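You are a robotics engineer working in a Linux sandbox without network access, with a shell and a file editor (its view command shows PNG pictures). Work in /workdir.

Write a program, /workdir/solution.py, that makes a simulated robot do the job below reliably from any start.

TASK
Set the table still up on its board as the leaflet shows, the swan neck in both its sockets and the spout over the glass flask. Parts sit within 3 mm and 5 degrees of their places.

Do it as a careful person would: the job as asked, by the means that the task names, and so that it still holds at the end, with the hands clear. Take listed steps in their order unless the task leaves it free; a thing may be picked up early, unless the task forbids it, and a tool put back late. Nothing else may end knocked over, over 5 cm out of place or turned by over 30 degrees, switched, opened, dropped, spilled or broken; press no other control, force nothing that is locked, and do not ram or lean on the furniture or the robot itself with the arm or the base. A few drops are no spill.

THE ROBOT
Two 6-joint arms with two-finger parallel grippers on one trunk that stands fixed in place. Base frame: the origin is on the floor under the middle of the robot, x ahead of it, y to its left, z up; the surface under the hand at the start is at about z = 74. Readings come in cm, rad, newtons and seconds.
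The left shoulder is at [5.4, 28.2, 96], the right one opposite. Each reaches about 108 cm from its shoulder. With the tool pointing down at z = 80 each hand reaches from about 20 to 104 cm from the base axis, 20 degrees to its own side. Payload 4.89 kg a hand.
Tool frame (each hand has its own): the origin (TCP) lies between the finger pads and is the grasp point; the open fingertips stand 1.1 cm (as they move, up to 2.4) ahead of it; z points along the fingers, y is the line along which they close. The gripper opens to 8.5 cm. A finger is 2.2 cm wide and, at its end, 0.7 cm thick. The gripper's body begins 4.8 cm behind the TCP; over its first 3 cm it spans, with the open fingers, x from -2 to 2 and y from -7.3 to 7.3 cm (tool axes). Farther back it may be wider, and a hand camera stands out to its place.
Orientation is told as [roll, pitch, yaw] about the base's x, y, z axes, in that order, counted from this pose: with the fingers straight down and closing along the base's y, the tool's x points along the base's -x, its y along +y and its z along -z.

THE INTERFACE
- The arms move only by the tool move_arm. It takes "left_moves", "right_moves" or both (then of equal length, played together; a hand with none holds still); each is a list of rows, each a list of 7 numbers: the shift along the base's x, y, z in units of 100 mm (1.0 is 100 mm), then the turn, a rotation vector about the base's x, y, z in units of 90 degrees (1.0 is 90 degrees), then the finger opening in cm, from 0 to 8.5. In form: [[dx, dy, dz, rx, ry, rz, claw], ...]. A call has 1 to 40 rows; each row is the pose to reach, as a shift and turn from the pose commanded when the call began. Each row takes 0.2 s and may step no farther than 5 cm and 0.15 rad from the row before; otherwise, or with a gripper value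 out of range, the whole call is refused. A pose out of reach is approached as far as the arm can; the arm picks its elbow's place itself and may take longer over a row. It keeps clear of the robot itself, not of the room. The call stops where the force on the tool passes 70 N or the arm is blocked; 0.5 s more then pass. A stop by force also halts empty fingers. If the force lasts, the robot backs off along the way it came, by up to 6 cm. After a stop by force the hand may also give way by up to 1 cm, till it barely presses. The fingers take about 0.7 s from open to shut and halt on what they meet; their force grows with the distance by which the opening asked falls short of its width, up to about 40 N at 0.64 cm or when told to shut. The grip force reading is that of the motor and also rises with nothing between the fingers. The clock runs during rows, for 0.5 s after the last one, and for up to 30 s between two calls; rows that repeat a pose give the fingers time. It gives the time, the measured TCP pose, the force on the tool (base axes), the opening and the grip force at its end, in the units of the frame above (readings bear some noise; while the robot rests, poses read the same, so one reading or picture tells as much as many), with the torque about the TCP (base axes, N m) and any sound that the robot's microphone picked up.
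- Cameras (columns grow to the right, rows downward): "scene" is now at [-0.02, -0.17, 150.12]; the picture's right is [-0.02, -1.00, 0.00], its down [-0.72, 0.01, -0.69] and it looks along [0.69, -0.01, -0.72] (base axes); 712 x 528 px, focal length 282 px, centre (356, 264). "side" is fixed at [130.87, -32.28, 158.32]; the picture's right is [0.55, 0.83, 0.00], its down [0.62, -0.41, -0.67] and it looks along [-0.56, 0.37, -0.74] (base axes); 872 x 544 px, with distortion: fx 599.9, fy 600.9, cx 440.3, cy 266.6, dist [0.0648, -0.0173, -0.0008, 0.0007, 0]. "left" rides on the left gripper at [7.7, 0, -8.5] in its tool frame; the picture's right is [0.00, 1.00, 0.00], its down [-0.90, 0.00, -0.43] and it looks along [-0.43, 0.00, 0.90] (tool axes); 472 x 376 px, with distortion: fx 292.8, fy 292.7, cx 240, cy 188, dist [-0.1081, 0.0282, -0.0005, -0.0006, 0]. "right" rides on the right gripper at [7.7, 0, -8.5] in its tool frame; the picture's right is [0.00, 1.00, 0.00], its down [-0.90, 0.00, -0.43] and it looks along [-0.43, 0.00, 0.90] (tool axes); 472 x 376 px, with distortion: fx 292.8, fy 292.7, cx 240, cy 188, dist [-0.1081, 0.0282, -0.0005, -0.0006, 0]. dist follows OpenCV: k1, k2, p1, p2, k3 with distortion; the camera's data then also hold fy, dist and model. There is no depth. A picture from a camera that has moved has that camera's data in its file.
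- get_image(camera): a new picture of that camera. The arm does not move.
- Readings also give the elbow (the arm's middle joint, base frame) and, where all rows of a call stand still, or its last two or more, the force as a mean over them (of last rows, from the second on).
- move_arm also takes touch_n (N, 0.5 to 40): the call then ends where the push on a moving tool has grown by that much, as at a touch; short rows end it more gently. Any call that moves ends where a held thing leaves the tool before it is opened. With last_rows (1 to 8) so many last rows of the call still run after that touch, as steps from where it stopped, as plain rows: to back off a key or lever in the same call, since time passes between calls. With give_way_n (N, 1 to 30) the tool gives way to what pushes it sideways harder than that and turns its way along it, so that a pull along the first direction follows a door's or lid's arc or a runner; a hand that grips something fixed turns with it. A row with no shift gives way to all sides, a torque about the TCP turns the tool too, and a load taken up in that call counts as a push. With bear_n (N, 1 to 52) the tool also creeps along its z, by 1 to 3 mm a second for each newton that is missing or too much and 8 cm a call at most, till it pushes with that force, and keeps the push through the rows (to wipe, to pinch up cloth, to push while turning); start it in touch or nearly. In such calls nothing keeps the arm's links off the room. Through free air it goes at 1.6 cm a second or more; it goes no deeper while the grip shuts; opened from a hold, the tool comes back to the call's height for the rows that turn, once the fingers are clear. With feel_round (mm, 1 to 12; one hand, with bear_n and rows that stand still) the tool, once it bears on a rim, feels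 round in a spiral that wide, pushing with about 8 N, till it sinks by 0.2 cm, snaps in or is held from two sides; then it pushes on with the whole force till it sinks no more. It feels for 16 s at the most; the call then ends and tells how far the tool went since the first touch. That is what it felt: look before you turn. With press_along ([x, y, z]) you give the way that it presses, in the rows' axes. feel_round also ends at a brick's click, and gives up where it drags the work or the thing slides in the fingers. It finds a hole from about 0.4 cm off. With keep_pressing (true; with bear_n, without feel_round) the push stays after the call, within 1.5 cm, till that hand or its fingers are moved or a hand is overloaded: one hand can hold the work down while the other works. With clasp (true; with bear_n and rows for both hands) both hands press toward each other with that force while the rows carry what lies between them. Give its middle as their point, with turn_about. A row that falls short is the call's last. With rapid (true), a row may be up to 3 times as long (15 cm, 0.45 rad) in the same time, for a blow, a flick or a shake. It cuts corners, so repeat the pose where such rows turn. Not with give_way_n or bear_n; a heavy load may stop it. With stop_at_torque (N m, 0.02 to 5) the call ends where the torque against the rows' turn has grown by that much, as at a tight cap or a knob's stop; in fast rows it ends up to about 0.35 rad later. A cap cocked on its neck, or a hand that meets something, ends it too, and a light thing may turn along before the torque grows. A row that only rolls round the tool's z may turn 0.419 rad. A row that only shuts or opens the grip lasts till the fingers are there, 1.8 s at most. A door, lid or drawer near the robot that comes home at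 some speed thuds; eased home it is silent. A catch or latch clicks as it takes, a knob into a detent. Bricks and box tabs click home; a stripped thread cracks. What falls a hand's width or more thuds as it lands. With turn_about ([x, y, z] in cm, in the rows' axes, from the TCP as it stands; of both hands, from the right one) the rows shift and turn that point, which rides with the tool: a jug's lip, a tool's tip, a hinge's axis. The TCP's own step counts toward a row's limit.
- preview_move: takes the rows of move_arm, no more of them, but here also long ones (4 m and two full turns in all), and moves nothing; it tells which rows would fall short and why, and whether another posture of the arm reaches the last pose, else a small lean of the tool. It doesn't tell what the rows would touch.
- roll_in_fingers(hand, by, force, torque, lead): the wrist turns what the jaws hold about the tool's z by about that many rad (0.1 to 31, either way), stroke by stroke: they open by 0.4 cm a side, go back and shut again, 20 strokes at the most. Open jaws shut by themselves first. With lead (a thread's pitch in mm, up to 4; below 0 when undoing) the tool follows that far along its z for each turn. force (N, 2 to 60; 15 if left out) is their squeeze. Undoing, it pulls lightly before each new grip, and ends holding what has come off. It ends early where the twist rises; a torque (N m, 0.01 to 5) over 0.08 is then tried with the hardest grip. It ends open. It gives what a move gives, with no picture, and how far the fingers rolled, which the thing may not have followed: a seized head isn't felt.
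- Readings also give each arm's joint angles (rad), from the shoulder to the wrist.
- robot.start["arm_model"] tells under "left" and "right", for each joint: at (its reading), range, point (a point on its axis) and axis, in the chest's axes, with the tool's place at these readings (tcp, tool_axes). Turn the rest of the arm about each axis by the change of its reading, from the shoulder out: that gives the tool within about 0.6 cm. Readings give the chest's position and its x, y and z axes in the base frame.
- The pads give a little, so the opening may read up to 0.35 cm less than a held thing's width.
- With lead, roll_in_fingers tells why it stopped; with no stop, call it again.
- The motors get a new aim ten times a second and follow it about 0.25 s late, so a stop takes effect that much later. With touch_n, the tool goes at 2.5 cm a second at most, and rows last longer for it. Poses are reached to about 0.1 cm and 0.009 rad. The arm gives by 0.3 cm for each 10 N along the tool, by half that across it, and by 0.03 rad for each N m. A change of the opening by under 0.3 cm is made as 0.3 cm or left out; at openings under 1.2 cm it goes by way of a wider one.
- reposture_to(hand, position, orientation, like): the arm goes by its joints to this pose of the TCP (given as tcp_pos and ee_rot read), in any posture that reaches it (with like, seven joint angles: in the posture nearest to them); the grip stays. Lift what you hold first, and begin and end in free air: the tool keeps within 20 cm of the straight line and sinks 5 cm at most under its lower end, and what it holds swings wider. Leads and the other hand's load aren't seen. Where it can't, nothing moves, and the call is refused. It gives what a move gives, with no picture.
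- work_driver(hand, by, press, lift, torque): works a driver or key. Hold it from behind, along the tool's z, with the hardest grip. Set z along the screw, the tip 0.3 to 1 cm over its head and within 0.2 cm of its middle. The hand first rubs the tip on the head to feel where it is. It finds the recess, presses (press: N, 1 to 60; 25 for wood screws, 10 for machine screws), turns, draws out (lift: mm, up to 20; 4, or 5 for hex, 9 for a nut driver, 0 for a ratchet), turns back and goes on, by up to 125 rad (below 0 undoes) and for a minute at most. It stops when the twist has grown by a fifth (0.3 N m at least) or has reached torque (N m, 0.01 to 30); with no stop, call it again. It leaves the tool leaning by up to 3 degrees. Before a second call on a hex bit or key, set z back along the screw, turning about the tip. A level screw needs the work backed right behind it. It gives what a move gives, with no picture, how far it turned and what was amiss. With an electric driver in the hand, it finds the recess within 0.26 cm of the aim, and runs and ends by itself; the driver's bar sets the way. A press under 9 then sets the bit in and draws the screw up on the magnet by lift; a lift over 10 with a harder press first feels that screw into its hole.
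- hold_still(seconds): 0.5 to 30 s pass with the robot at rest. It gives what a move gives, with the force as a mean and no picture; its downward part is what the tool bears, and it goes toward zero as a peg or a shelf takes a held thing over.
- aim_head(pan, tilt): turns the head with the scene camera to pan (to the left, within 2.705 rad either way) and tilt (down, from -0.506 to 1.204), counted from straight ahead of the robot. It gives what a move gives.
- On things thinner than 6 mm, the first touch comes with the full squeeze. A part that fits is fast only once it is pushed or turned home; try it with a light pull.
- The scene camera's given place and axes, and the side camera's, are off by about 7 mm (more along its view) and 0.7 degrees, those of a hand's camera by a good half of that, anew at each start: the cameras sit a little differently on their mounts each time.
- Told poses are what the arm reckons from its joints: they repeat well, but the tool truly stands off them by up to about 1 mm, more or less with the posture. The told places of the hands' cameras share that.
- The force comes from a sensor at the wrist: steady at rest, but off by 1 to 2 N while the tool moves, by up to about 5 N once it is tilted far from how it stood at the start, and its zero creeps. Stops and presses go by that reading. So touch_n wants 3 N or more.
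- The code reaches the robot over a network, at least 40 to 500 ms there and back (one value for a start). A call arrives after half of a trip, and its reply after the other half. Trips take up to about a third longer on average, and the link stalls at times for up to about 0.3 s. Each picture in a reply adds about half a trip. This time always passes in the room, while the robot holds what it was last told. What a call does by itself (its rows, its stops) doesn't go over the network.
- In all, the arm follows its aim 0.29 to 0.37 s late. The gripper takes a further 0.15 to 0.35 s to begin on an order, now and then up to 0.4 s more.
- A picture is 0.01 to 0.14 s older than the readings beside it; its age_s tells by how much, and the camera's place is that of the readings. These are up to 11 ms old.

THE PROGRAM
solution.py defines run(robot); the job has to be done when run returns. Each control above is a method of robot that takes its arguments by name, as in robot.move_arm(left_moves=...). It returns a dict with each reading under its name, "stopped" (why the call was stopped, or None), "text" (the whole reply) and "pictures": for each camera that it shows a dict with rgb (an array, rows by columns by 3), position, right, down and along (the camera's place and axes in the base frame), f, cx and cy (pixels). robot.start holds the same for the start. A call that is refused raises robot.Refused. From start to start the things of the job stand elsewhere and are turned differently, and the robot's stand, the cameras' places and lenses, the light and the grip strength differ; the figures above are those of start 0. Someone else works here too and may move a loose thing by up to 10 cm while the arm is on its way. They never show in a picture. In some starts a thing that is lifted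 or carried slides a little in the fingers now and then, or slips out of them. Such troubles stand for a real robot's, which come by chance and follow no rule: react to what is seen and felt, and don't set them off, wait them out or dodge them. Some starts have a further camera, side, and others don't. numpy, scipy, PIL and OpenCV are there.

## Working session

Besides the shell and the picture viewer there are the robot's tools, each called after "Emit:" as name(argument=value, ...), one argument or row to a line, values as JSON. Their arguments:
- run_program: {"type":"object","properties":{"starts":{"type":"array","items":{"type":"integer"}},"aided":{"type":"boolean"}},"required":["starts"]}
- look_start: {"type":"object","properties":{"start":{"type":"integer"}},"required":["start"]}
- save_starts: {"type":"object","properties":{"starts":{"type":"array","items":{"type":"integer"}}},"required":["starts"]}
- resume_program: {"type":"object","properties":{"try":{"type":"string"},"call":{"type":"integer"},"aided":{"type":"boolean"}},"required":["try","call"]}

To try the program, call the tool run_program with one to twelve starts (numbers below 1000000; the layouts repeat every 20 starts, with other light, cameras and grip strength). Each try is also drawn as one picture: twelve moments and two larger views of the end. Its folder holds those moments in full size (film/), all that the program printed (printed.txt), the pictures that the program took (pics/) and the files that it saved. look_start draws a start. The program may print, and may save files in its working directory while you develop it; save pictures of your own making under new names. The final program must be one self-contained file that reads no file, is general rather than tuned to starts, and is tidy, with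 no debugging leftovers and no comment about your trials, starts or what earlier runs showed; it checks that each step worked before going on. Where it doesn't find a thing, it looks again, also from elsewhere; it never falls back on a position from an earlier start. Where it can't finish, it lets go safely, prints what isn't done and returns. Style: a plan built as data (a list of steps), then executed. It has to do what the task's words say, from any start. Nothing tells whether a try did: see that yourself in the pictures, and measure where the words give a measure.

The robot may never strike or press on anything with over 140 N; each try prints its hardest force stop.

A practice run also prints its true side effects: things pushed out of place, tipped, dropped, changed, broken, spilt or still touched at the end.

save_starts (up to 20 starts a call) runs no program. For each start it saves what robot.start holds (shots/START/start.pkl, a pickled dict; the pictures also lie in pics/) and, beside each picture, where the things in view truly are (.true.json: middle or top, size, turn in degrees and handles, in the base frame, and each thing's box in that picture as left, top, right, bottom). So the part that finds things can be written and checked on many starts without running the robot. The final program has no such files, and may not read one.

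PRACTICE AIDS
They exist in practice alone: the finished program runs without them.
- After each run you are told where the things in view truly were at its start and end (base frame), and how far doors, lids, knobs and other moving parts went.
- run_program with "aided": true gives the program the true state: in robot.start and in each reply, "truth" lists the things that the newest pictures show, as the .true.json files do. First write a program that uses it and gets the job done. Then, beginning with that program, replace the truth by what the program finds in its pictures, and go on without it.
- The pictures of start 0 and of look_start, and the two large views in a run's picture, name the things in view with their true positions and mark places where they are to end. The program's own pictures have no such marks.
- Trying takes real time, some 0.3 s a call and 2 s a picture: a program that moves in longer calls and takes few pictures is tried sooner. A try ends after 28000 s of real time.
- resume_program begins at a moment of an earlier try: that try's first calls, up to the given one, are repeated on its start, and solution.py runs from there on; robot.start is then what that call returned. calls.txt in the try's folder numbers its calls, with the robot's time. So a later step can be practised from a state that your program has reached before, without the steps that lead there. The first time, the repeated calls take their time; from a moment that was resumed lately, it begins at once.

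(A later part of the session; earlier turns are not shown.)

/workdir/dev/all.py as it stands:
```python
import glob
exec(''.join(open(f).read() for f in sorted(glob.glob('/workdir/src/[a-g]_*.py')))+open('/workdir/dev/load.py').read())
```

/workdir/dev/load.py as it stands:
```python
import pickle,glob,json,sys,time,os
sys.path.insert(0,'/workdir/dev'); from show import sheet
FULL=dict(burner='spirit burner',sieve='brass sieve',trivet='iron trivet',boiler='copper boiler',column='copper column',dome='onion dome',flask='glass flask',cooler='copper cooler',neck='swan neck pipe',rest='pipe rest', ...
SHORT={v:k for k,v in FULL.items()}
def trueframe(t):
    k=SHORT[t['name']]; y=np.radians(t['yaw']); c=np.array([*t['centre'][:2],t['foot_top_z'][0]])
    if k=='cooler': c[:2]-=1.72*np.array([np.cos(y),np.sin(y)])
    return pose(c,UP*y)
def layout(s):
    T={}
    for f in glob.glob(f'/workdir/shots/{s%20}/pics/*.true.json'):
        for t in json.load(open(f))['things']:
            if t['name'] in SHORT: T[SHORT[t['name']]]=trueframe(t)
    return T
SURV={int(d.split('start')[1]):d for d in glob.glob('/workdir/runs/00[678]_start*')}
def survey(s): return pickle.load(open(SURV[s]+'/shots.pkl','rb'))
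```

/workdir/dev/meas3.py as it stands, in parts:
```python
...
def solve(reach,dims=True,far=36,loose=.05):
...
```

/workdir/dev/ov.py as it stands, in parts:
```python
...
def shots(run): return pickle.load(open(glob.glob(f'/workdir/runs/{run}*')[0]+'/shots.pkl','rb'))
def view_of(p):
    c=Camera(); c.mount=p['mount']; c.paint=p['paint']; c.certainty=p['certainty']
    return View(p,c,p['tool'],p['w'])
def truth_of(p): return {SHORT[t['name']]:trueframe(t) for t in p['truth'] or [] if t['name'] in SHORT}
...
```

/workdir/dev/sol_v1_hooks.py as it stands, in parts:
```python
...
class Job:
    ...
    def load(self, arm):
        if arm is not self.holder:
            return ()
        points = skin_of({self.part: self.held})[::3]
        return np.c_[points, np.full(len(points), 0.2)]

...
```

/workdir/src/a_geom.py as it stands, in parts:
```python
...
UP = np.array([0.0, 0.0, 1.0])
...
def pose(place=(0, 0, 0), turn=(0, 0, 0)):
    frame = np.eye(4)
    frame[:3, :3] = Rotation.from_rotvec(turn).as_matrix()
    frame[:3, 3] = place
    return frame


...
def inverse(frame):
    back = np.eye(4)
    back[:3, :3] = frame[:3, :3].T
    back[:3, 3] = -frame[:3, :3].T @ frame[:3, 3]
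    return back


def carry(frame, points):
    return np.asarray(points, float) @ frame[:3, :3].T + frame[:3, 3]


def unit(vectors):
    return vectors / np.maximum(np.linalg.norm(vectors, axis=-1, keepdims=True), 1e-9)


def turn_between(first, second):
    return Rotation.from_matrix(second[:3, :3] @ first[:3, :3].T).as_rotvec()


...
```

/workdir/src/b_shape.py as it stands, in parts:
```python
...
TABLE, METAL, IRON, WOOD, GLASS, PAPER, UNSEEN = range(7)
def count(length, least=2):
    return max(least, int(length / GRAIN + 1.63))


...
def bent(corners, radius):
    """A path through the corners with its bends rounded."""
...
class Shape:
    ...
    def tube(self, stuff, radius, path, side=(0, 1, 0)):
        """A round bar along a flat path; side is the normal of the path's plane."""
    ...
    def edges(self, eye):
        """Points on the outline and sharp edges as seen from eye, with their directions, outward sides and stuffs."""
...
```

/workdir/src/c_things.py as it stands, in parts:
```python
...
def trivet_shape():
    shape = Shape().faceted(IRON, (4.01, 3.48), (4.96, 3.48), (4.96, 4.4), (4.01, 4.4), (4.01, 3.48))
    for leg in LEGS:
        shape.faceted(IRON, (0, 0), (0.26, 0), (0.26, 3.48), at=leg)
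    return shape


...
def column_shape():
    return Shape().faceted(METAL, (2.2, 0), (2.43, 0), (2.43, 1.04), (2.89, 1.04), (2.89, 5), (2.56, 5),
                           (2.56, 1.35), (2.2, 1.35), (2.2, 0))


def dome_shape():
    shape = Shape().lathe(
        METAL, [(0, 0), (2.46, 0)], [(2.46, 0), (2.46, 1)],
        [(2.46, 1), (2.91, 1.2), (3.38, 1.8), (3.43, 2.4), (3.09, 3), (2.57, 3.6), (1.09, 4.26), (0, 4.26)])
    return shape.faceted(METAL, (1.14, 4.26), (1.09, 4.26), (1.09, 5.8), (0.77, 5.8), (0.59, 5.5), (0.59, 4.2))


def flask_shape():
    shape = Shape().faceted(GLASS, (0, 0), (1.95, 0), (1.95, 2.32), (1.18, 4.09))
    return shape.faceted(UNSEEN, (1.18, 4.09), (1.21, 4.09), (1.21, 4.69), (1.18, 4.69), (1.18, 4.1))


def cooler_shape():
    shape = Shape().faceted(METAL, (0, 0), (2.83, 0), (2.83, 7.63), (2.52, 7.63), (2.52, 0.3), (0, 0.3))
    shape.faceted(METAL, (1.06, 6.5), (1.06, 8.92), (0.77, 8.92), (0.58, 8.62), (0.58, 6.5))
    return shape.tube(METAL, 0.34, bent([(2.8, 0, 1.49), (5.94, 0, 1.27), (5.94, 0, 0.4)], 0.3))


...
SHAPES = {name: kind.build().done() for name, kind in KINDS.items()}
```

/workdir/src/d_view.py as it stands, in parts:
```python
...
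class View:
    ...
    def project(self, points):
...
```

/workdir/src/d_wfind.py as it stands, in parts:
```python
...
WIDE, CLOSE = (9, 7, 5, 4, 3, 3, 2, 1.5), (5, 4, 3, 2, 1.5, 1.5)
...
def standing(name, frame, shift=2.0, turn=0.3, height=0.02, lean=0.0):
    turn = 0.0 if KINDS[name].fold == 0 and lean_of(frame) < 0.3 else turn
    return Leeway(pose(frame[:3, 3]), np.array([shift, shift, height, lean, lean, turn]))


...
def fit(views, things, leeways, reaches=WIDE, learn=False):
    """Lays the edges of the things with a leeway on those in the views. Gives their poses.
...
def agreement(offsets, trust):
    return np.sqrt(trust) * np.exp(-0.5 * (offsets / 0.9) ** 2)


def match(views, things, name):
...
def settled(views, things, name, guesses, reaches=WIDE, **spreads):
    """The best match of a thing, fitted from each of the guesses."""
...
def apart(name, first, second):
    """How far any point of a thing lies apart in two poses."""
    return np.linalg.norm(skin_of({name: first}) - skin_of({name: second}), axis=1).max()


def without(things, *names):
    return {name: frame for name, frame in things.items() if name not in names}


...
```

```bash
cd /workdir && awk '/^== dome/{f=1} f' runs/021_start24/log.txt | cut -c1-260 | tail -48
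```

```text
236   move r 8 approach/travel/park t 517.6 [55.36, 18.39, 108.04] F [-0.6, 0.6, -0.6] M [-0.06, -0.11, -0.03] w 8.53 0.0  
237   move r 22 approach/travel/park t 522.8 [37.94, -61.99, 111.98] F [-0.5, 0.9, -0.4] M [-0.13, -0.11, -0.02] w 8.53 0.2  
238   move l 29 approach/travel t 529.3 [56.98, 17.69, 85.24] F [0.8, -1.1, 0.7] M [0.01, 0.1, 0.05] w 8.48 0.0  
239   look 74 approach TRUE [57.2, 17.7, 76.6] y-96 t128 z71.5
   refind 0 dome err [0.6, -2.21, 6.83]  [0.5, 0.59, 0.81, 0.85, 270.0]
   move left cost 15.4 tilt 48 w 6.85 False
240   move l 1 take t 530.5 [56.96, 17.68, 85.24] F [0.0, -0.7, 0.3] M [-0.05, -0.02, 0.08] w 8.48 0.0  
241   move l 19 take t 535.0 [56.93, 17.71, 77.41] F [0.6, -0.7, 0.8] M [-0.01, 0.08, 0.05] w 8.48 0.1  
242   look 75 take TRUE [57.2, 17.7, 76.6] y-96 t128 z71.5
   refind 0 dome err [0.56, -2.22, 6.83]  [0.42, 0.55, 0.83, 0.73, 284.0]
243   move l 1 take t 537.3 [56.93, 17.71, 77.37] F [1.0, -0.7, 0.4] M [-0.03, 0.06, 0.02] w 7.13 40.1  
244   hold l 0 take t 538.4 [56.93, 17.71, 77.37] F [0.9, -0.5, 0.9] M [-0.01, 0.11, -0.01] w 7.13 39.8  
245   look 76 take TRUE [57.3, 17.7, 76.6] y-96 t128 z71.5
246   move l 7 take t 540.8 [56.94, 17.78, 79.37] F [0.1, -1.0, -0.7] M [-0.02, 0.0, 0.08] w 7.13 39.3  TRUE [57.3, 17.8, 78.6] y-96 t128 z73.5 inhand [0.6, 0.0, 0.6]
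   TROUBLE there is no clear way
247   move l 40 unload/put_down/travel t 549.8 [62.85, 11.86, 85.7] F [-0.9, -0.4, -2.4] M [0.02, -0.2, 0.21] w 7.13 38.7  TRUE [63.6, 12.1, 86.0] y53 t3 z82.9 inhand [0.5, -0.0, 0.7]
248   move l 7 unload/put_down/travel t 551.3 [62.85, 11.84, 83.91] F [0.4, 0.2, -1.8] M [-0.02, -0.1, 0.16] w 7.13 39.3 stopped in row 5 (left hand): the arm was blocked (forearm on something outside); the commanded pose is now the measured one TRUE [63.6, 12
   TROUBLE the arm did not arrive
249   move l 8 unload/put_down/travel t 553.6 [62.42, 11.88, 85.08] F [-0.8, 0.2, -2.6] M [0.01, -0.24, 0.11] w 7.13 39.4 stopped in row 5 (left hand): the arm was blocked (forearm on something outside); the commanded pose is now the measured one TRUE [63.1, 1
   TROUBLE the arm did not arrive
250   move l 9 unload/put_down/travel t 556.2 [62.32, 11.79, 84.87] F [0.3, -0.4, -2.6] M [0.02, -0.19, 0.24] w 7.13 39.8 stopped in row 6 (left hand): the arm was blocked (forearm on something outside); the commanded pose is now the measured one TRUE [63.1, 1
   TROUBLE the arm did not arrive
251   move l 8 unload/put_down/travel t 558.0 [62.88, 11.81, 83.9] F [-0.6, -0.4, -2.6] M [0.03, -0.22, 0.21] w 7.13 40.2 stopped in row 6 (left hand): the arm was blocked (forearm on something outside); the commanded pose is now the measured one TRUE [63.6, 1
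   TROUBLE the arm did not arrive
252   move l 8 wind_up/unload/put_down/travel t 560.4 [62.46, 11.81, 85.06] F [0.2, -0.1, -3.0] M [0.05, -0.25, 0.18] w 7.13 39.5 stopped in row 5 (left hand): the arm was blocked (forearm on something outside); the commanded pose is now the measured one TRUE 
   TROUBLE the arm did not arrive
253   move l 40 wind_up/lower t 564.8 [61.97, 11.78, 85.07] F [-1.0, -0.1, -2.5] M [0.01, -0.23, 0.16] w 7.13 39.8 stopped in row 16 (left hand): the arm was blocked (forearm on something outside); the commanded pose is now the measured one TRUE [62.7, 12.0, 8
254   hold l 0 wind_up/lower t 565.9 [61.99, 11.77, 85.06] F [-1.0, -0.2, -2.4] M [0.01, -0.22, 0.18] w 7.13 39.8  TRUE [62.7, 12.0, 85.4] y53 t2 z82.3 inhand [0.5, -0.0, 0.6]
255   move l 10 wind_up/lower t 569.4 [61.38, 11.9, 84.92] F [-1.3, 0.4, -2.5] M [0.0, -0.23, 0.08] w 7.13 39.8 stopped in row 10 (left hand): the arm was blocked (forearm on something outside); the commanded pose is now the measured one TRUE [62.1, 12.1, 85.2
256   move l 10 wind_up/lower t 573.1 [60.66, 11.94, 84.69] F [0.4, -0.4, -2.6] M [0.05, -0.19, 0.23] w 7.13 39.8 stopped in row 10 (left hand): the arm was blocked (forearm on something outside); the commanded pose is now the measured one TRUE [61.3, 12.2, 85
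257   move l 10 wind_up/lower t 575.8 [60.67, 11.93, 82.99] F [-0.2, 0.2, -2.0] M [-0.01, -0.14, 0.14] w 7.13 39.6  TRUE [61.4, 12.2, 83.3] y53 t3 z80.2 inhand [0.5, -0.1, 0.7]
258   move l 10 wind_up/lower t 577.3 [60.55, 11.91, 83.06] F [0.7, 0.0, -2.5] M [0.01, -0.17, 0.2] w 7.13 39.8 stopped in row 5 (left hand): the arm was blocked (forearm on something outside); the commanded pose is now the measured one TRUE [61.3, 12.1, 83.4]
   lower high 6.56 xy [-1.91, 0.1] turn [-0.016, -0.018, 0.015]
259   move l 1 wind_up/let_go t 578.6 [60.54, 11.9, 83.09] F [0.6, 0.5, -1.7] M [0.0, -0.21, 0.13] w 8.29 0.1  
260   hold l 0 wind_up/let_go t 579.7 [60.54, 11.9, 83.09] F [0.4, 0.6, -1.3] M [-0.02, -0.15, 0.11] w 8.29 0.1  
261   move l 10 wind_up/let_go t 582.4 [60.67, 11.91, 91.21] F [-0.3, -1.1, -1.5] M [0.03, -0.2, 0.31] w 8.29 0.1  
262   move l 12 wind_up/park t 585.5 [60.74, 11.9, 107.92] F [-0.2, -0.2, -1.7] M [0.03, -0.23, 0.2] w 8.29 0.1  
263   move l 36 wind_up/park t 587.4 [57.91, 18.09, 108.43] F [-0.5, -0.2, -2.3] M [0.2, -0.26, 0.16] w 8.29 0.0  
bur-0.02 tri-0.05 boi-0.02 sie-0.04 col-0.02 dom6.56
FINAL burner [0.02, 0.1, -0.0] 0 0
FINAL trivet [-0.0, 0.0, -0.0] 1.2722218725854067e-14 0
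FINAL boiler [-0.12, -0.07, 0.0] 0 0
FINAL sieve [-0.12, -0.07, -0.0] 0 0
FINAL column [-0.12, -0.07, 0.0] 0 0
FINAL dome [23.89, -18.75, -15.7] 0 0
FINAL flask [18.55, 31.97, -1.8] 0 0
FINAL cooler [21.8, 11.15, -7.8] 22.999999999999993 0
FINAL neck [6.22, 21.8, -14.2] 77.0 0
```

```bash
cd /workdir && python dev/ov.py 021_start21 117 118 139 140 && ls runs/021_start24/film
```

```text
00_0s.png
01_23s.png
02_53s.png
03_105s.png
04_135s.png
05_176s.png
06_227s.png
07_283s.png
08_359s.png
09_418s.png
10_505s.png
11_588s.png
```

View /workdir/dev/a.png

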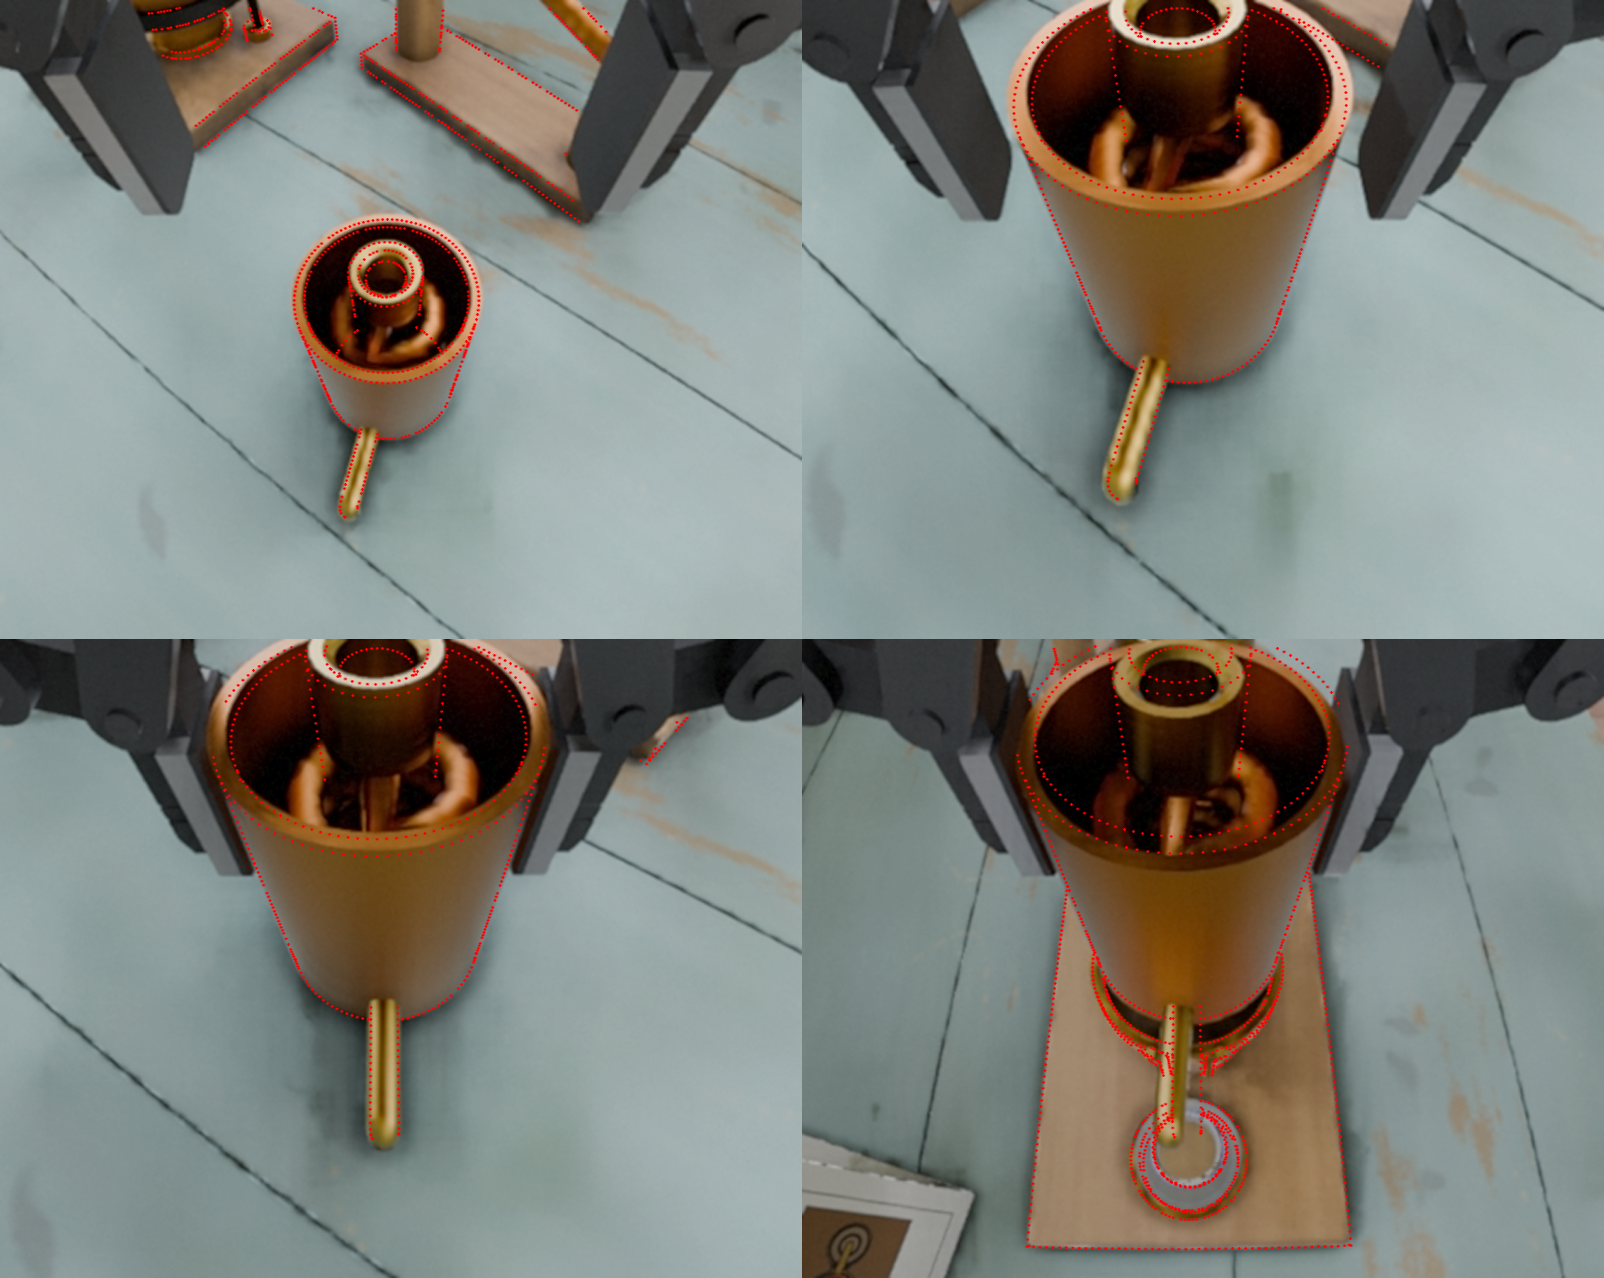

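```bash
cd /workdir && cat dev/inhand.py dev/all.py; ls runs; grep -h "refind 0" runs/01[5-9]*/log.txt runs/02*/log.txt | awk '{k=$3; n=split($0,a,"["); split(a[n],b,","); print k, b[1]}' | sort -k1,1 -k2,2n | awk '{v[$1]=v[$1]" "$2} END{for(k in v){n=split(v[k],a," "); print k,n,a[1],a[2],a[3],a[4],a[5],a[6],"med",a[int(n/2)]}}'
```

```text
exec(open('/workdir/dev/ov.py').read().split("if __name__")[0])
def tr(p):
    t=[t for t in p['truth'] or [] if t['name']==FULL[p['part']]]
    return t[0] if t else None
def cases(*pats):
    out=[]
    for d in sorted(sum([glob.glob(f'/workdir/runs/{a}*') for a in pats],[])):
        f='/tmp/ih_'+os.path.basename(d)+'.pkl'
        if not os.path.exists(f):
            S=pickle.load(open(d+'/shots.pkl','rb')); C=[]; g=None
            for i,p in enumerate(S):
                p['i']=i
                if p['tag']=='take': g=p; cur=None
                elif p['held'] is not None and g is not None and p['cam']==g['cam'] and p['w']>.5:
                    if cur is None: cur=[os.path.basename(d).replace('start',''),g,p['held'],[]]; C.append(cur)
                    if len(cur[3])<4: cur[3].append(p)
            pickle.dump(C,open(f,'wb'))
        yield from pickle.load(open(f,'rb'))
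def slide_of(g,p):
    a,b=tr(g),tr(p)
    if not a or not b: return None
    d=carry(inverse(p['tool']),b['centre'])-carry(inverse(g['tool']),a['centre'])
    return d,b['tilt'],np.degrees(wrapped(np.radians(b['yaw']-a['yaw'])-turn_between(g['tool'],p['tool'])[2]))
import glob
exec(''.join(open(f).read() for f in sorted(glob.glob('/workdir/src/[a-g]_*.py')))+open('/workdir/dev/load.py').read())
002_start1
003_start0
004_start0
005_start1
006_start2
007_start20
007_start21
007_start23
007_start24
007_start25
007_start26
007_start27
007_start28
007_start29
007_start30
008_start31
008_start32
008_start33
008_start34
008_start35
008_start36
008_start37
008_start38
008_start39
009_start1
010_start1
011_start0
011_start2
011_start3
011_start4
011_start5
011_start6
011_start7
011_start8
012_start4
013_start3
014_start4
015_start0
016_start3
017_start0
017_start10
017_start13
017_start15
017_start2
017_start3
017_start4
017_start5
017_start7
017_start9
018_start2
019_start0
019_start2
019_start3
019_start5
019_start7
019_start9
020_start1
020_start4
020_start6
020_start8
021_start21
021_start24
021_start26
sieve 58 0.53 0.59 0.6 0.61 0.61 0.61 med 0.69
cooler 49 0.35 0.37 0.38 0.39 0.39 0.41 med 0.54
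column 54 0.37 0.38 0.44 0.45 0.47 0.47 med 0.57
trivet 55 0.29 0.35 0.45 0.5 0.51 0.59 med 0.71
flask 49 0.34 0.34 0.36 0.4 0.46 0.49 med 0.57
neck 32 0.48 0.57 0.61 0.64 0.64 0.65 med 0.76
dome 57 0.42 0.49 0.5 0.53 0.54 0.57 med 0.7
burner 65 0.43 0.45 0.45 0.45 0.48 0.5 med 0.61
boiler 46 0.48 0.5 0.52 0.53 0.53 0.54 med 0.67
```

```bash
cd /workdir && cat > /tmp/t10.py <<'E'
exec(open('/workdir/dev/ov.py').read().split("if __name__")[0])
import copy
for run in sys.argv[1:]:
    S=shots(run); cams={}; print(run)
    for i,p in enumerate(S):
        if p['tag']=='take' and S[i-1]['tag']=='approach' and S[i-2]['tag']=='approach' and p['part'] in p['things']:
            name=p['part']; V=[view_of(q) for q in S[i-2:i+1]]; T=dict(p['things'])
            T.update(fit(V,T,{name:standing(name,T[name])},CLOSE)); before=[match([v],T,name).edges for v in V]
            c=cams.setdefault(p['cam'],V[0].camera); m0=p['mount']
            for v in V: v.camera=c
            T.update(fit(V,T,{name:standing(name,T[name])},CLOSE)); mid=[match([v],T,name).edges for v in V]
            T.update(fit(V,T,{name:standing(name,T[name])},CLOSE,learn=True)); after=[match([v],T,name).edges for v in V]
            d=inverse(m0)@c.mount; tt=truth_of(S[i-2]).get(name)
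            print(' ',name[:4],p['cam'][0],np.round(before,2),np.round(mid,2),np.round(after,2),d[:3,3].round(2),np.degrees(turn_between(np.eye(4),d)).round(2),'err',(p['things'][name]-tt)[:2,3].round(2),(T[name]-tt)[:2,3].round(2))
E
python /tmp/t10.py 021_start21 019_start7 021_start26
```

```text
021_start21
  burn l [0.59 0.58 0.57] [0.59 0.58 0.58] [0.59 0.58 0.58] [-0. -0. -0.] [-0.    0.01  0.  ] err [0.03 0.01] [0.06 0.02]
  triv l [0.79 0.77 0.72] [0.79 0.77 0.72] [0.79 0.77 0.72] [-0.01 -0.01 -0.  ] [-0.01  0.01  0.  ] err [ 0.05 -0.01] [ 0.05 -0.02]
  boil l [0.67 0.69 0.66] [0.68 0.68 0.67] [0.68 0.69 0.67] [-0.01 -0.01 -0.  ] [-0.03  0.02  0.01] err [ 0.09 -0.02] [ 0.09 -0.01]
  siev l [0.78 0.69 0.61] [0.77 0.69 0.63] [0.77 0.69 0.63] [-0.01 -0.02  0.  ] [-0.03  0.02  0.01] err [ 0.02 -0.04] [ 0.01 -0.01]
  siev l [0.75 0.67 0.61] [0.76 0.68 0.63] [0.75 0.69 0.64] [-0.01 -0.02  0.01] [-0.03  0.03  0.01] err [ 0.08 -0.03] [0.07 0.  ]
  siev l [0.78 0.62 0.63] [0.77 0.63 0.63] [0.77 0.64 0.65] [-0.01 -0.02  0.01] [-0.03  0.03  0.01] err [0.01 0.05] [-0.    0.06]
  colu l [0.71 0.64 0.63] [0.71 0.64 0.64] [0.72 0.65 0.64] [-0.02 -0.02  0.01] [-0.02  0.03  0.01] err [-0.02  0.06] [-0.03  0.06]
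  colu r [0.65 0.73 0.64] [0.65 0.74 0.66] [0.63 0.74 0.68] [-0.02 -0.01  0.02] [-0.    0.03  0.01] err [ 0. -0.] [-0.01  0.02]
  dome l [0.71 0.75 0.62] [0.73 0.75 0.64] [0.73 0.75 0.65] [-0.02 -0.02  0.02] [-0.01  0.04  0.02] err [0.08 0.05] [0.06 0.07]
  dome l [0.77 0.75 0.63] [0.78 0.77 0.65] [0.79 0.76 0.65] [-0.02 -0.02  0.02] [-0.    0.04  0.02] err [ 0.04 -0.04] [ 0.02 -0.02]
  flas l [0.54 0.52 0.38] [0.53 0.5  0.47] [0.53 0.53 0.48] [-0.02 -0.03  0.03] [-0.01  0.04  0.02] err [ 0.02 -0.04] [0.03 0.  ]
  flas l [0.55 0.47 0.41] [0.53 0.49 0.49] [0.52 0.51 0.51] [-0.02 -0.03  0.04] [-0.01  0.05  0.02] err [ 0.06 -0.14] [ 0.05 -0.09]
  cool l [0.7  0.48 0.33] [0.7  0.52 0.37] [0.71 0.54 0.42] [-0.02 -0.04  0.06] [-0.02  0.06  0.02] err [0.06 0.07] [0.05 0.05]
  cool l [0.73 0.48 0.32] [0.72 0.54 0.39] [0.72 0.54 0.42] [-0.02 -0.05  0.07] [-0.01  0.05  0.02] err [0.04 0.08] [0.03 0.06]
  cool l [0.74 0.49 0.35] [0.72 0.54 0.41] [0.72 0.54 0.44] [-0.02 -0.05  0.08] [-0.02  0.04  0.02] err [0.04 0.07] [0.04 0.04]
  cool l [0.69 0.46 0.34] [0.7  0.52 0.41] [0.71 0.53 0.44] [-0.02 -0.06  0.09] [-0.01  0.04  0.02] err [0.02 0.07] [0.02 0.05]
  cool l [0.73 0.41 0.33] [0.72 0.51 0.43] [0.73 0.51 0.45] [-0.02 -0.06  0.1 ] [-0.02  0.04  0.02] err [0.01 0.03] [-0.01  0.01]
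  cool l [0.72 0.43 0.29] [0.73 0.51 0.41] [0.74 0.5  0.42] [-0.02 -0.07  0.11] [-0.01  0.04  0.02] err [0.01 0.04] [-0.01  0.02]
019_start7
  burn l [0.54 0.61 0.52] [0.54 0.61 0.52] [0.54 0.61 0.51] [-0.   -0.   -0.01] [-0.01  0.01  0.  ] err [-0.04 -0.04] [ 0.   -0.05]
  triv l [0.7  0.8  0.69] [0.69 0.81 0.7 ] [0.72 0.81 0.71] [-0.   -0.03 -0.01] [-0.05 -0.   -0.  ] err [-0.05 -0.02] [0.01 0.01]
  boil l [0.69 0.65 0.58] [0.69 0.65 0.61] [0.7  0.66 0.61] [-0.01 -0.03 -0.02] [-0.06  0.02  0.01] err [-0.03 -0.04] [-0.03 -0.  ]
  siev l [0.72 0.73 0.71] [0.73 0.73 0.72] [0.74 0.73 0.72] [-0.02 -0.03 -0.02] [-0.06  0.03  0.01] err [-0.02 -0.06] [-0.03 -0.04]
  colu l [0.67 0.59 0.51] [0.65 0.59 0.53] [0.65 0.59 0.53] [-0.02 -0.03 -0.02] [-0.07  0.03  0.01] err [-0.1  -0.08] [-0.06 -0.03]
  dome l [0.67 0.76 0.74] [0.68 0.76 0.74] [0.69 0.75 0.74] [-0.02 -0.03 -0.02] [-0.06  0.04  0.02] err [-0.05  0.02] [-0.07  0.03]
  flas l [0.5  0.54 0.64] [0.5  0.54 0.65] [0.5  0.55 0.64] [-0.02 -0.04 -0.02] [-0.07  0.04  0.02] err [-0.05  0.02] [-0.04  0.02]
  flas l [0.32 0.34 0.31] [0.33 0.34 0.32] [0.34 0.34 0.32] [-0.02 -0.04 -0.02] [-0.07  0.04  0.02] err [ 0.28 -0.34] [ 0.22 -0.37]
  flas l [0.5  0.56 0.66] [0.51 0.57 0.67] [0.52 0.57 0.67] [-0.02 -0.04 -0.02] [-0.07  0.04  0.02] err [-0.09  0.06] [-0.07  0.04]
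  cool r [0.71 0.72 0.37] [0.7  0.73 0.39] [0.69 0.78 0.46] [ 0.01 -0.02  0.05] [-0.02 -0.02 -0.  ] err [-0.1   0.02] [-0.1   0.01]
  neck r [0.79 0.73 0.53] [0.77 0.73 0.61] [0.78 0.73 0.63] [-0.   -0.03  0.06] [-0.03  0.    0.01] err [ 0.1  -0.03] [ 0.13 -0.09]
021_start26
  burn l [0.59 0.61 0.56] [0.59 0.61 0.55] [0.57 0.61 0.56] [ 0.01 -0.   -0.  ] [-0.   -0.01 -0.  ] err [ 0.02 -0.  ] [0.05 0.  ]
  triv l [0.77 0.75 0.66] [0.77 0.74 0.67] [0.77 0.74 0.67] [ 0.01  0.01 -0.  ] [ 0.02 -0.01 -0.  ] err [-0.01  0.01] [0. 0.]
  boil l [0.56 0.7  0.65] [0.56 0.69 0.66] [0.56 0.7  0.67] [0.01 0.02 0.  ] [ 0.03 -0.02 -0.01] err [0.03 0.03] [0.05 0.03]
  siev l [0.62 0.77 0.6 ] [0.61 0.76 0.6 ] [0.61 0.77 0.6 ] [0.01 0.02 0.  ] [ 0.03 -0.02 -0.01] err [ 0.06 -0.02] [ 0.08 -0.02]
  siev l [0.63 0.76 0.63] [0.63 0.77 0.63] [0.63 0.77 0.63] [ 0.01  0.02 -0.  ] [ 0.03 -0.02 -0.01] err [ 0.1  -0.07] [ 0.11 -0.07]
  colu l [0.6  0.64 0.56] [0.6  0.64 0.58] [0.6  0.66 0.63] [0.01 0.01 0.02] [ 0.04 -0.02 -0.01] err [ 0.04 -0.01] [0.03 0.01]
  colu l [0.62 0.57 0.59] [0.63 0.59 0.62] [0.62 0.59 0.63] [0.01 0.01 0.02] [ 0.05 -0.02 -0.01] err [ 0.03 -0.03] [ 0.01 -0.03]
  dome l [0.7  0.71 0.6 ] [0.7  0.7  0.63] [0.69 0.7  0.64] [0.01 0.01 0.02] [ 0.05 -0.02 -0.01] err [ 0.14 -0.05] [ 0.13 -0.03]
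  dome l [0.66 0.72 0.64] [0.67 0.72 0.65] [0.66 0.72 0.66] [0.01 0.01 0.03] [ 0.05 -0.02 -0.01] err [ 0.04 -0.07] [ 0.04 -0.07]
  flas r [0.71 0.66 0.63] [0.7  0.67 0.63] [0.71 0.67 0.64] [ 0. -0.  0.] [ 0. -0. -0.] err [-0.  0.] [-0.02 -0.  ]
  flas r [0.65 0.7  0.62] [0.66 0.7  0.63] [0.68 0.7  0.63] [-0.   -0.01  0.01] [-0.    0.01  0.  ] err [-0.03 -0.07] [-0.06 -0.06]
  cool l [0.64 0.48 0.4 ] [0.66 0.5  0.41] [0.66 0.5  0.44] [ 0.01 -0.    0.04] [ 0.04 -0.02 -0.01] err [0.04 0.02] [0.08 0.02]
  cool l [0.66 0.5  0.42] [0.67 0.52 0.4 ] [0.67 0.53 0.4 ] [ 0.01 -0.    0.05] [ 0.04 -0.02 -0.01] err [ 0.1  -0.02] [ 0.1  -0.01]
  neck r [0.84 0.87 0.64] [0.84 0.88 0.66] [0.84 0.88 0.67] [-0.01 -0.01  0.02] [-0.01  0.01  0.  ] err [ 0.02 -0.09] [ 0.05 -0.05]
  neck r [0.82 0.86 0.67] [0.83 0.86 0.67] [0.83 0.85 0.68] [-0.01 -0.02  0.02] [-0.01  0.01  0.01] err [-0.01 -0.09] [ 0.   -0.09]
```

```bash
cd /workdir && cat > /tmp/t11.py <<'E'
exec(open('/workdir/dev/ov.py').read().split("if __name__")[0])
from collections import defaultdict
names=sys.argv[1:]
f='/tmp/triples.pkl'
if not os.path.exists(f):
    TR=[]
    for d in sorted(glob.glob('runs/01[79]*')+glob.glob('runs/02*')):
        S=pickle.load(open(d+'/shots.pkl','rb')); seen=set()
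        for i,p in enumerate(S):
            if p['tag']=='take' and S[i-1]['tag']=='approach' and S[i-2]['tag']=='approach' and p['part'] in p['things'] and p['part'] not in seen:
                seen.add(p['part']); TR.append(S[i-2:i+1])
    pickle.dump(TR,open(f,'wb'))
TR=pickle.load(open(f,'rb'))
for name in names:
    rows=defaultdict(list); sc=[]
    for P in TR:
        if P[0]['part']!=name: continue
        V=[view_of(q) for q in P]; T=dict(P[2]['things'])
        T.update(fit(V,T,{name:standing(name,T[name])},CLOSE)); sc.append([match([v],T,name).edges for v in V])
        rings={(round(np.hypot(*q[:2]),2),round(q[2],2)) for q in SHAPES[name].sharp[0]}
        for v in V:
            e=v.edges(name,T,2.5)
            if not e: continue
            pts,n,o,tr=e; L=carry(inverse(T[name]),pts); px=v.project(pts)
            out=unit(L*[1,1,0])@T[name][:3,:3].T
            gr=((v.project(pts+1e-3*out)-px)*n).sum(1)*1e3; gz=((v.project(pts+1e-3*UP)-px)*n).sum(1)*1e3
            for l,a,b,c,t in zip(L,gr,gz,o,tr):
                k=(round(np.hypot(*l[:2]),2),round(l[2],2))
                if k not in rings: k=('side',round(np.hypot(*l[:2])*2)/2,round(l[2]/2)*2)
                rows[k].append((a,b,c,t))
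    print(name,len(sc),np.mean(sc,0).round(3),np.min(sc,0).round(2))
    for k,R in sorted(rows.items(),key=lambda kv:str(kv[0])):
        R=np.array(R)
        if len(R)<150: continue
        x=np.zeros(2)
        for it in range(8):
            r=R[:,2]-R[:,:2]@x; w=R[:,3]/(1+(r/1.2)**2)**2; A=R[:,:2]*w[:,None]
            x=np.linalg.solve(A.T@R[:,:2]+np.eye(2)*300,A.T@R[:,2])
        print('  ',*k,'n',len(R),'dr,dz',x.round(3),'trust %.2f'%R[:,3].mean(),'agree %.2f -> %.2f'%(agreement(R[:,2],R[:,3]).mean(),agreement(R[:,2]-R[:,:2]@x,R[:,3]).mean()))
E
python /tmp/t11.py cooler flask column
```

```text
cooler 13 [0.718 0.595 0.443] [0.54 0.48 0.33]
   side 1.0 6 n 226 dr,dz [-0.025 -0.   ] trust 0.90 agree 0.34 -> 0.35
   side 1.0 8 n 567 dr,dz [-0.035 -0.   ] trust 0.84 agree 0.43 -> 0.48
   side 3.0 0 n 215 dr,dz [0.074 0.   ] trust 0.91 agree 0.43 -> 0.64
   side 3.0 2 n 533 dr,dz [-0.007 -0.08 ] trust 0.90 agree 0.51 -> 0.52
   side 3.0 4 n 526 dr,dz [0.008 0.   ] trust 0.93 agree 0.51 -> 0.51
   side 3.0 6 n 598 dr,dz [ 0.019 -0.   ] trust 1.00 agree 0.56 -> 0.60
   side 3.5 2 n 194 dr,dz [ 0.125 -0.056] trust 1.00 agree 0.62 -> 0.70
   side 4.0 2 n 209 dr,dz [ 0.116 -0.018] trust 1.00 agree 0.72 -> 0.75
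   side 4.5 2 n 175 dr,dz [0.087 0.008] trust 1.00 agree 0.75 -> 0.77
   side 5.0 2 n 178 dr,dz [0.075 0.026] trust 1.00 agree 0.71 -> 0.74
   side 5.5 2 n 172 dr,dz [0.028 0.039] trust 1.00 agree 0.68 -> 0.70
   side 6.0 2 n 184 dr,dz [0.008 0.009] trust 1.00 agree 0.85 -> 0.85
   0.58 8.62 n 669 dr,dz [0.034 0.058] trust 0.84 agree 0.50 -> 0.59
   0.77 8.92 n 1079 dr,dz [-0.008  0.018] trust 0.88 agree 0.49 -> 0.50
   1.06 8.92 n 1246 dr,dz [-0.009  0.016] trust 0.88 agree 0.65 -> 0.66
   2.52 0.3 n 491 dr,dz [-0.022 -0.015] trust 0.87 agree 0.37 -> 0.37
   2.52 7.63 n 3075 dr,dz [0.013 0.082] trust 0.85 agree 0.60 -> 0.68
   2.83 0.0 n 1081 dr,dz [0.079 0.081] trust 0.96 agree 0.56 -> 0.86
   2.83 7.63 n 3347 dr,dz [0.039 0.069] trust 0.98 agree 0.51 -> 0.64
flask 13 [0.609 0.615 0.567] [0.5  0.52 0.38]
   side 1.0 4 n 252 dr,dz [0.023 0.025] trust 0.97 agree 0.55 -> 0.60
   side 1.5 4 n 224 dr,dz [-0.007 -0.003] trust 0.85 agree 0.46 -> 0.46
   side 2.0 0 n 238 dr,dz [-0.028 -0.   ] trust 0.91 agree 0.54 -> 0.56
   side 2.0 2 n 522 dr,dz [ 0.039 -0.017] trust 0.91 agree 0.60 -> 0.74
   1.18 4.69 n 273 dr,dz [0.021 0.016] trust 0.99 agree 0.63 -> 0.67
   1.21 4.09 n 1437 dr,dz [ 0.017 -0.   ] trust 0.98 agree 0.74 -> 0.77
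   1.21 4.69 n 1495 dr,dz [0.002 0.012] trust 0.98 agree 0.71 -> 0.72
   1.95 0.0 n 2183 dr,dz [ 0.006 -0.   ] trust 0.65 agree 0.37 -> 0.37
column 15 [0.635 0.611 0.547] [0.5  0.51 0.32]
   side 2.5 4 n 242 dr,dz [0.007 0.   ] trust 0.77 agree 0.50 -> 0.50
   side 3.0 2 n 686 dr,dz [-0.013 -0.   ] trust 0.96 agree 0.51 -> 0.51
   side 3.0 4 n 753 dr,dz [-0.011 -0.   ] trust 1.00 agree 0.58 -> 0.59
   2.2 0.0 n 927 dr,dz [-0.008  0.06 ] trust 0.94 agree 0.73 -> 0.77
   2.2 1.35 n 966 dr,dz [ 0.022 -0.022] trust 0.99 agree 0.77 -> 0.77
   2.43 0.0 n 583 dr,dz [0.062 0.125] trust 0.99 agree 0.67 -> 0.72
   2.56 1.35 n 1114 dr,dz [ 0.043 -0.043] trust 0.96 agree 0.75 -> 0.78
   2.56 5.0 n 3777 dr,dz [ 0.001 -0.021] trust 0.81 agree 0.41 -> 0.42
   2.89 1.04 n 1744 dr,dz [0.024 0.084] trust 0.98 agree 0.69 -> 0.72
   2.89 5.0 n 4083 dr,dz [0.029 0.006] trust 0.99 agree 0.53 -> 0.58
```

```bash
cd /workdir && python - <<'E'
p='src/c_things.py'; s=open(p).read()
def rep(a,b):
    global s
    assert s.count(a)==1,(s.count(a),a)
    s=s.replace(a,b)
rep("(0, 0), (2.83, 0), (2.83, 7.63), (2.52, 7.63), (2.52, 0.3), (0, 0.3))","(0, 0), (2.87, 0), (2.87, 7.7), (2.53, 7.7), (2.53, 0.3), (0, 0.3))")
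rep("(1.06, 6.5), (1.06, 8.92), (0.77, 8.92), (0.58, 8.62), (0.58, 6.5))","(1.05, 6.5), (1.05, 8.94), (0.77, 8.94), (0.6, 8.68), (0.6, 6.5))")
rep("shape.tube(METAL, 0.34, bent([(2.8, 0, 1.49), (5.94, 0, 1.27), (5.94, 0, 0.4)], 0.3))","shape.tube(METAL, 0.36, bent([(2.8, 0, 1.49), (5.94, 0, 1.27), (5.94, 0, 0.4)], 0.3))")
rep("(2.43, 1.04), (2.89, 1.04), (2.89, 5), (2.56, 5),\n                           (2.56, 1.35)","(2.43, 1.08), (2.9, 1.08), (2.9, 5), (2.58, 5),\n                           (2.58, 1.35)")
rep("(1.95, 2.32)","(1.99, 2.32)")
open(p,'w').write(s)
E
(python /tmp/t11.py cooler column flask burner > /tmp/o1.txt & python /tmp/t11.py trivet boiler sieve dome > /tmp/o2.txt; wait); cat /tmp/o1.txt /tmp/o2.txt | awk '!/side/ || $5>400'
```

```text
cooler 13 [0.721 0.701 0.594] [0.62 0.58 0.47]
   side 1.0 8 n 568 dr,dz [-0.037  0.   ] trust 0.85 agree 0.44 -> 0.53
   side 3.0 2 n 534 dr,dz [ 0.027 -0.062] trust 0.90 agree 0.53 -> 0.55
   side 3.0 4 n 542 dr,dz [-0.021 -0.   ] trust 0.91 agree 0.50 -> 0.53
   side 3.0 6 n 548 dr,dz [-0.008 -0.   ] trust 1.00 agree 0.63 -> 0.64
   0.6 8.68 n 662 dr,dz [0.023 0.061] trust 0.91 agree 0.57 -> 0.69
   0.77 8.94 n 1053 dr,dz [-0.001 -0.003] trust 0.87 agree 0.53 -> 0.53
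   1.05 8.94 n 1244 dr,dz [-0.004 -0.   ] trust 0.88 agree 0.70 -> 0.70
   2.53 0.3 n 513 dr,dz [-0.017  0.003] trust 0.87 agree 0.37 -> 0.37
   2.53 7.7 n 3145 dr,dz [0.009 0.021] trust 0.84 agree 0.70 -> 0.73
   2.87 0.0 n 1105 dr,dz [0.041 0.075] trust 0.96 agree 0.81 -> 0.90
   2.87 7.7 n 3422 dr,dz [0.013 0.025] trust 0.99 agree 0.71 -> 0.74
column 15 [0.651 0.624 0.544] [0.54 0.51 0.31]
   side 3.0 2 n 687 dr,dz [-0.022 -0.   ] trust 0.96 agree 0.50 -> 0.51
   side 3.0 4 n 752 dr,dz [-0.018 -0.   ] trust 1.00 agree 0.56 -> 0.58
   2.2 0.0 n 938 dr,dz [-0.01   0.065] trust 0.94 agree 0.73 -> 0.77
   2.2 1.35 n 920 dr,dz [ 0.017 -0.011] trust 0.99 agree 0.77 -> 0.78
   2.43 0.0 n 555 dr,dz [0.062 0.129] trust 0.99 agree 0.66 -> 0.71
   2.58 1.35 n 1081 dr,dz [ 0.025 -0.043] trust 0.96 agree 0.78 -> 0.79
   2.58 5.0 n 3781 dr,dz [-0.01  -0.016] trust 0.81 agree 0.41 -> 0.41
   2.9 1.08 n 1728 dr,dz [0.018 0.057] trust 0.98 agree 0.71 -> 0.72
   2.9 5.0 n 4089 dr,dz [0.025 0.004] trust 0.99 agree 0.56 -> 0.60
flask 13 [0.608 0.622 0.58 ] [0.52 0.51 0.4 ]
   side 2.0 2 n 526 dr,dz [ 0.008 -0.032] trust 0.92 agree 0.79 -> 0.80
   1.18 4.69 n 276 dr,dz [0.024 0.014] trust 0.99 agree 0.64 -> 0.69
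   1.21 4.09 n 1437 dr,dz [ 0.018 -0.   ] trust 0.98 agree 0.74 -> 0.77
   1.21 4.69 n 1492 dr,dz [0.003 0.014] trust 0.98 agree 0.71 -> 0.72
   1.95 0.0 n 2198 dr,dz [ 0.007 -0.   ] trust 0.65 agree 0.37 -> 0.38
burner 23 [0.604 0.622 0.553] [0.24 0.56 0.39]
   side 2.0 0 n 485 dr,dz [-0.003 -0.   ] trust 1.00 agree 0.78 -> 0.78
   side 2.0 2 n 475 dr,dz [-0.017  0.035] trust 0.99 agree 0.66 -> 0.69
   0.37 2.98 n 462 dr,dz [-0.076 -0.045] trust 0.87 agree 0.22 -> 0.32
   0.37 3.4 n 878 dr,dz [-0.005 -0.026] trust 0.68 agree 0.39 -> 0.42
   0.61 2.55 n 814 dr,dz [-0.021 -0.062] trust 0.96 agree 0.71 -> 0.76
   0.61 2.98 n 1391 dr,dz [ 0.003 -0.019] trust 0.79 agree 0.61 -> 0.63
   1.5 2.46 n 3671 dr,dz [0.051 0.008] trust 0.70 agree 0.33 -> 0.38
   2.21 0.0 n 2180 dr,dz [-0.002  0.062] trust 1.00 agree 0.78 -> 0.86
   2.21 1.87 n 4510 dr,dz [-0.02  -0.026] trust 1.00 agree 0.73 -> 0.79
trivet 19 [0.755 0.749 0.639] [0.68 0.66 0.47]
   side 4.5 0 n 809 dr,dz [-0.018  0.   ] trust 0.96 agree 0.72 -> 0.73
   side 4.5 2 n 1241 dr,dz [-0.02  -0.001] trust 0.99 agree 0.80 -> 0.81
   4.01 3.48 n 3803 dr,dz [ 0.001 -0.005] trust 0.99 agree 0.80 -> 0.80
   4.01 4.4 n 6857 dr,dz [-0.015 -0.116] trust 0.97 agree 0.51 -> 0.65
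   4.96 3.48 n 3325 dr,dz [-0.012 -0.025] trust 0.99 agree 0.81 -> 0.82
   4.96 4.4 n 7730 dr,dz [0.002 0.019] trust 0.96 agree 0.80 -> 0.81
boiler 16 [0.677 0.663 0.601] [0.55 0.61 0.5 ]
   side 2.0 6 n 1265 dr,dz [-0.029  0.006] trust 0.98 agree 0.73 -> 0.80
   side 2.5 4 n 1190 dr,dz [-0.003  0.167] trust 0.79 agree 0.34 -> 0.49
   side 3.0 6 n 568 dr,dz [-0.032 -0.   ] trust 0.86 agree 0.51 -> 0.60
   side 4.5 4 n 758 dr,dz [-0.022  0.069] trust 1.00 agree 0.83 -> 0.86
   side 5.0 2 n 3382 dr,dz [0.021 0.023] trust 1.00 agree 0.67 -> 0.69
   side 5.0 4 n 1417 dr,dz [ 0.03  -0.098] trust 1.00 agree 0.74 -> 0.75
   2.63 5.4 n 2188 dr,dz [-0.017 -0.006] trust 0.75 agree 0.45 -> 0.47
   2.63 7.0 n 4608 dr,dz [ 0.011 -0.009] trust 0.81 agree 0.53 -> 0.53
   2.91 5.48 n 2340 dr,dz [-0.038 -0.072] trust 0.96 agree 0.76 -> 0.83
   2.91 7.0 n 5100 dr,dz [ 0.004 -0.002] trust 0.92 agree 0.68 -> 0.68
sieve 16 [0.74  0.733 0.649] [0.58 0.64 0.59]
   side 2.5 0 n 3211 dr,dz [0.023 0.029] trust 1.00 agree 0.77 -> 0.82
   0.23 0.37 n 166 dr,dz [-0.001 -0.11 ] trust 0.99 agree 0.60 -> 0.86
   0.66 2.19 n 694 dr,dz [-0.06  -0.098] trust 0.99 agree 0.63 -> 0.76
   0.66 3.29 n 1253 dr,dz [-0.011  0.002] trust 0.96 agree 0.75 -> 0.76
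dome 15 [0.745 0.715 0.65 ] [0.67 0.61 0.53]
   side 3.5 2 n 3738 dr,dz [0.019 0.031] trust 1.00 agree 0.80 -> 0.84
   0.59 5.5 n 708 dr,dz [0.034 0.072] trust 0.94 agree 0.51 -> 0.73
   0.77 5.8 n 1236 dr,dz [-0.01  -0.017] trust 0.84 agree 0.61 -> 0.62
   1.09 4.26 n 752 dr,dz [-0.005  0.009] trust 0.91 agree 0.68 -> 0.69
   1.09 5.8 n 1576 dr,dz [ 0.029 -0.039] trust 0.87 agree 0.68 -> 0.78
   2.46 0.0 n 243 dr,dz [0.025 0.044] trust 0.99 agree 0.65 -> 0.66
```

```bash
cd /workdir && python - <<'E'
p='src/c_things.py'; s=open(p).read()
def rep(a,b):
    global s
    assert s.count(a)==1,(s.count(a),a)
    s=s.replace(a,b)
rep("(4.96, 4.4), (4.01, 4.4), (4.01, 3.48))","(4.96, 4.41), (4.01, 4.29), (4.01, 3.48))")
rep("(1.09, 5.8), (0.77, 5.8), (0.59, 5.5), (0.59, 4.2))","(1.11, 5.77), (0.77, 5.78), (0.61, 5.56), (0.61, 4.2))")
open(p,'w').write(s)
E
cat > /tmp/t12.py <<'E'
exec(open('/workdir/dev/ov.py').read().split("if __name__")[0])
TR=pickle.load(open('/tmp/triples.pkl','rb')); rng=np.random.default_rng(0)
for name in sys.argv[1:]:
    good=[];bad=[]
    for P in TR:
        if P[0]['part']!=name: continue
        T=dict(P[2]['things']); O=without(T,name)
        for q in P:
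            v=view_of(q); f=settled([v],O,name,[T[name]]); good.append((f.edges,f.inside,f.score))
            a=rng.uniform(0,7); g=pose(rng.uniform(2.5,8)*np.array([np.cos(a),np.sin(a),0]))@T[name]
            f=settled([v],O,name,[g])
            if apart(name,f.frame,g)<1.5: bad.append((f.edges,f.inside,f.score))
    good=np.array(good); bad=np.array(bad)
    print(name,'good',np.sort(good[:,0])[:4].round(2),np.sort(good[:,2])[:4].round(2),'bad',np.sort(bad[:,0])[-4:].round(2),np.sort(bad[:,2])[-4:].round(2),flush=True)
E
(python /tmp/t12.py cooler column flask burner neck > /tmp/o1.txt & python /tmp/t12.py trivet boiler sieve dome > /tmp/o2.txt; wait); cat /tmp/o1.txt /tmp/o2.txt
```

```text
cooler good [0.47 0.55 0.56 0.57] [0.46 0.52 0.53 0.55] bad [0.25 0.25 0.26 0.27] [0.09 0.1  0.14 0.15]
column good [0.46 0.46 0.51 0.53] [0.35 0.35 0.37 0.37] bad [0.32 0.34 0.36 0.37] [0.1  0.12 0.13 0.14]
flask good [0.45 0.49 0.54 0.55] [0.15 0.17 0.2  0.24] bad [0.2  0.2  0.25 0.28] [0.06 0.07 0.08 0.09]
burner good [0.48 0.49 0.5  0.51] [0.45 0.49 0.49 0.5 ] bad [0.23 0.23 0.24 0.26] [0.11 0.11 0.11 0.15]
neck good [0.61 0.62 0.65 0.66] [0.56 0.61 0.62 0.63] bad [0.37 0.38 0.42 0.53] [0.27 0.32 0.35 0.49]
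trivet good [0.62 0.65 0.66 0.66] [0.47 0.5  0.64 0.66] bad [0.24 0.26 0.26 0.26] [0.1  0.11 0.11 0.12]
boiler good [0.51 0.51 0.56 0.57] [0.42 0.5  0.51 0.56] bad [0.27 0.28 0.29 0.32] [0.11 0.12 0.16 0.2 ]
sieve good [0.61 0.63 0.63 0.64] [0.6  0.6  0.61 0.62] bad [0.27 0.27 0.3  0.34] [0.11 0.11 0.14 0.16]
dome good [0.59 0.62 0.65 0.66] [0.45 0.55 0.56 0.58] bad [0.24 0.26 0.28 0.28] [0.11 0.12 0.13 0.17]
```

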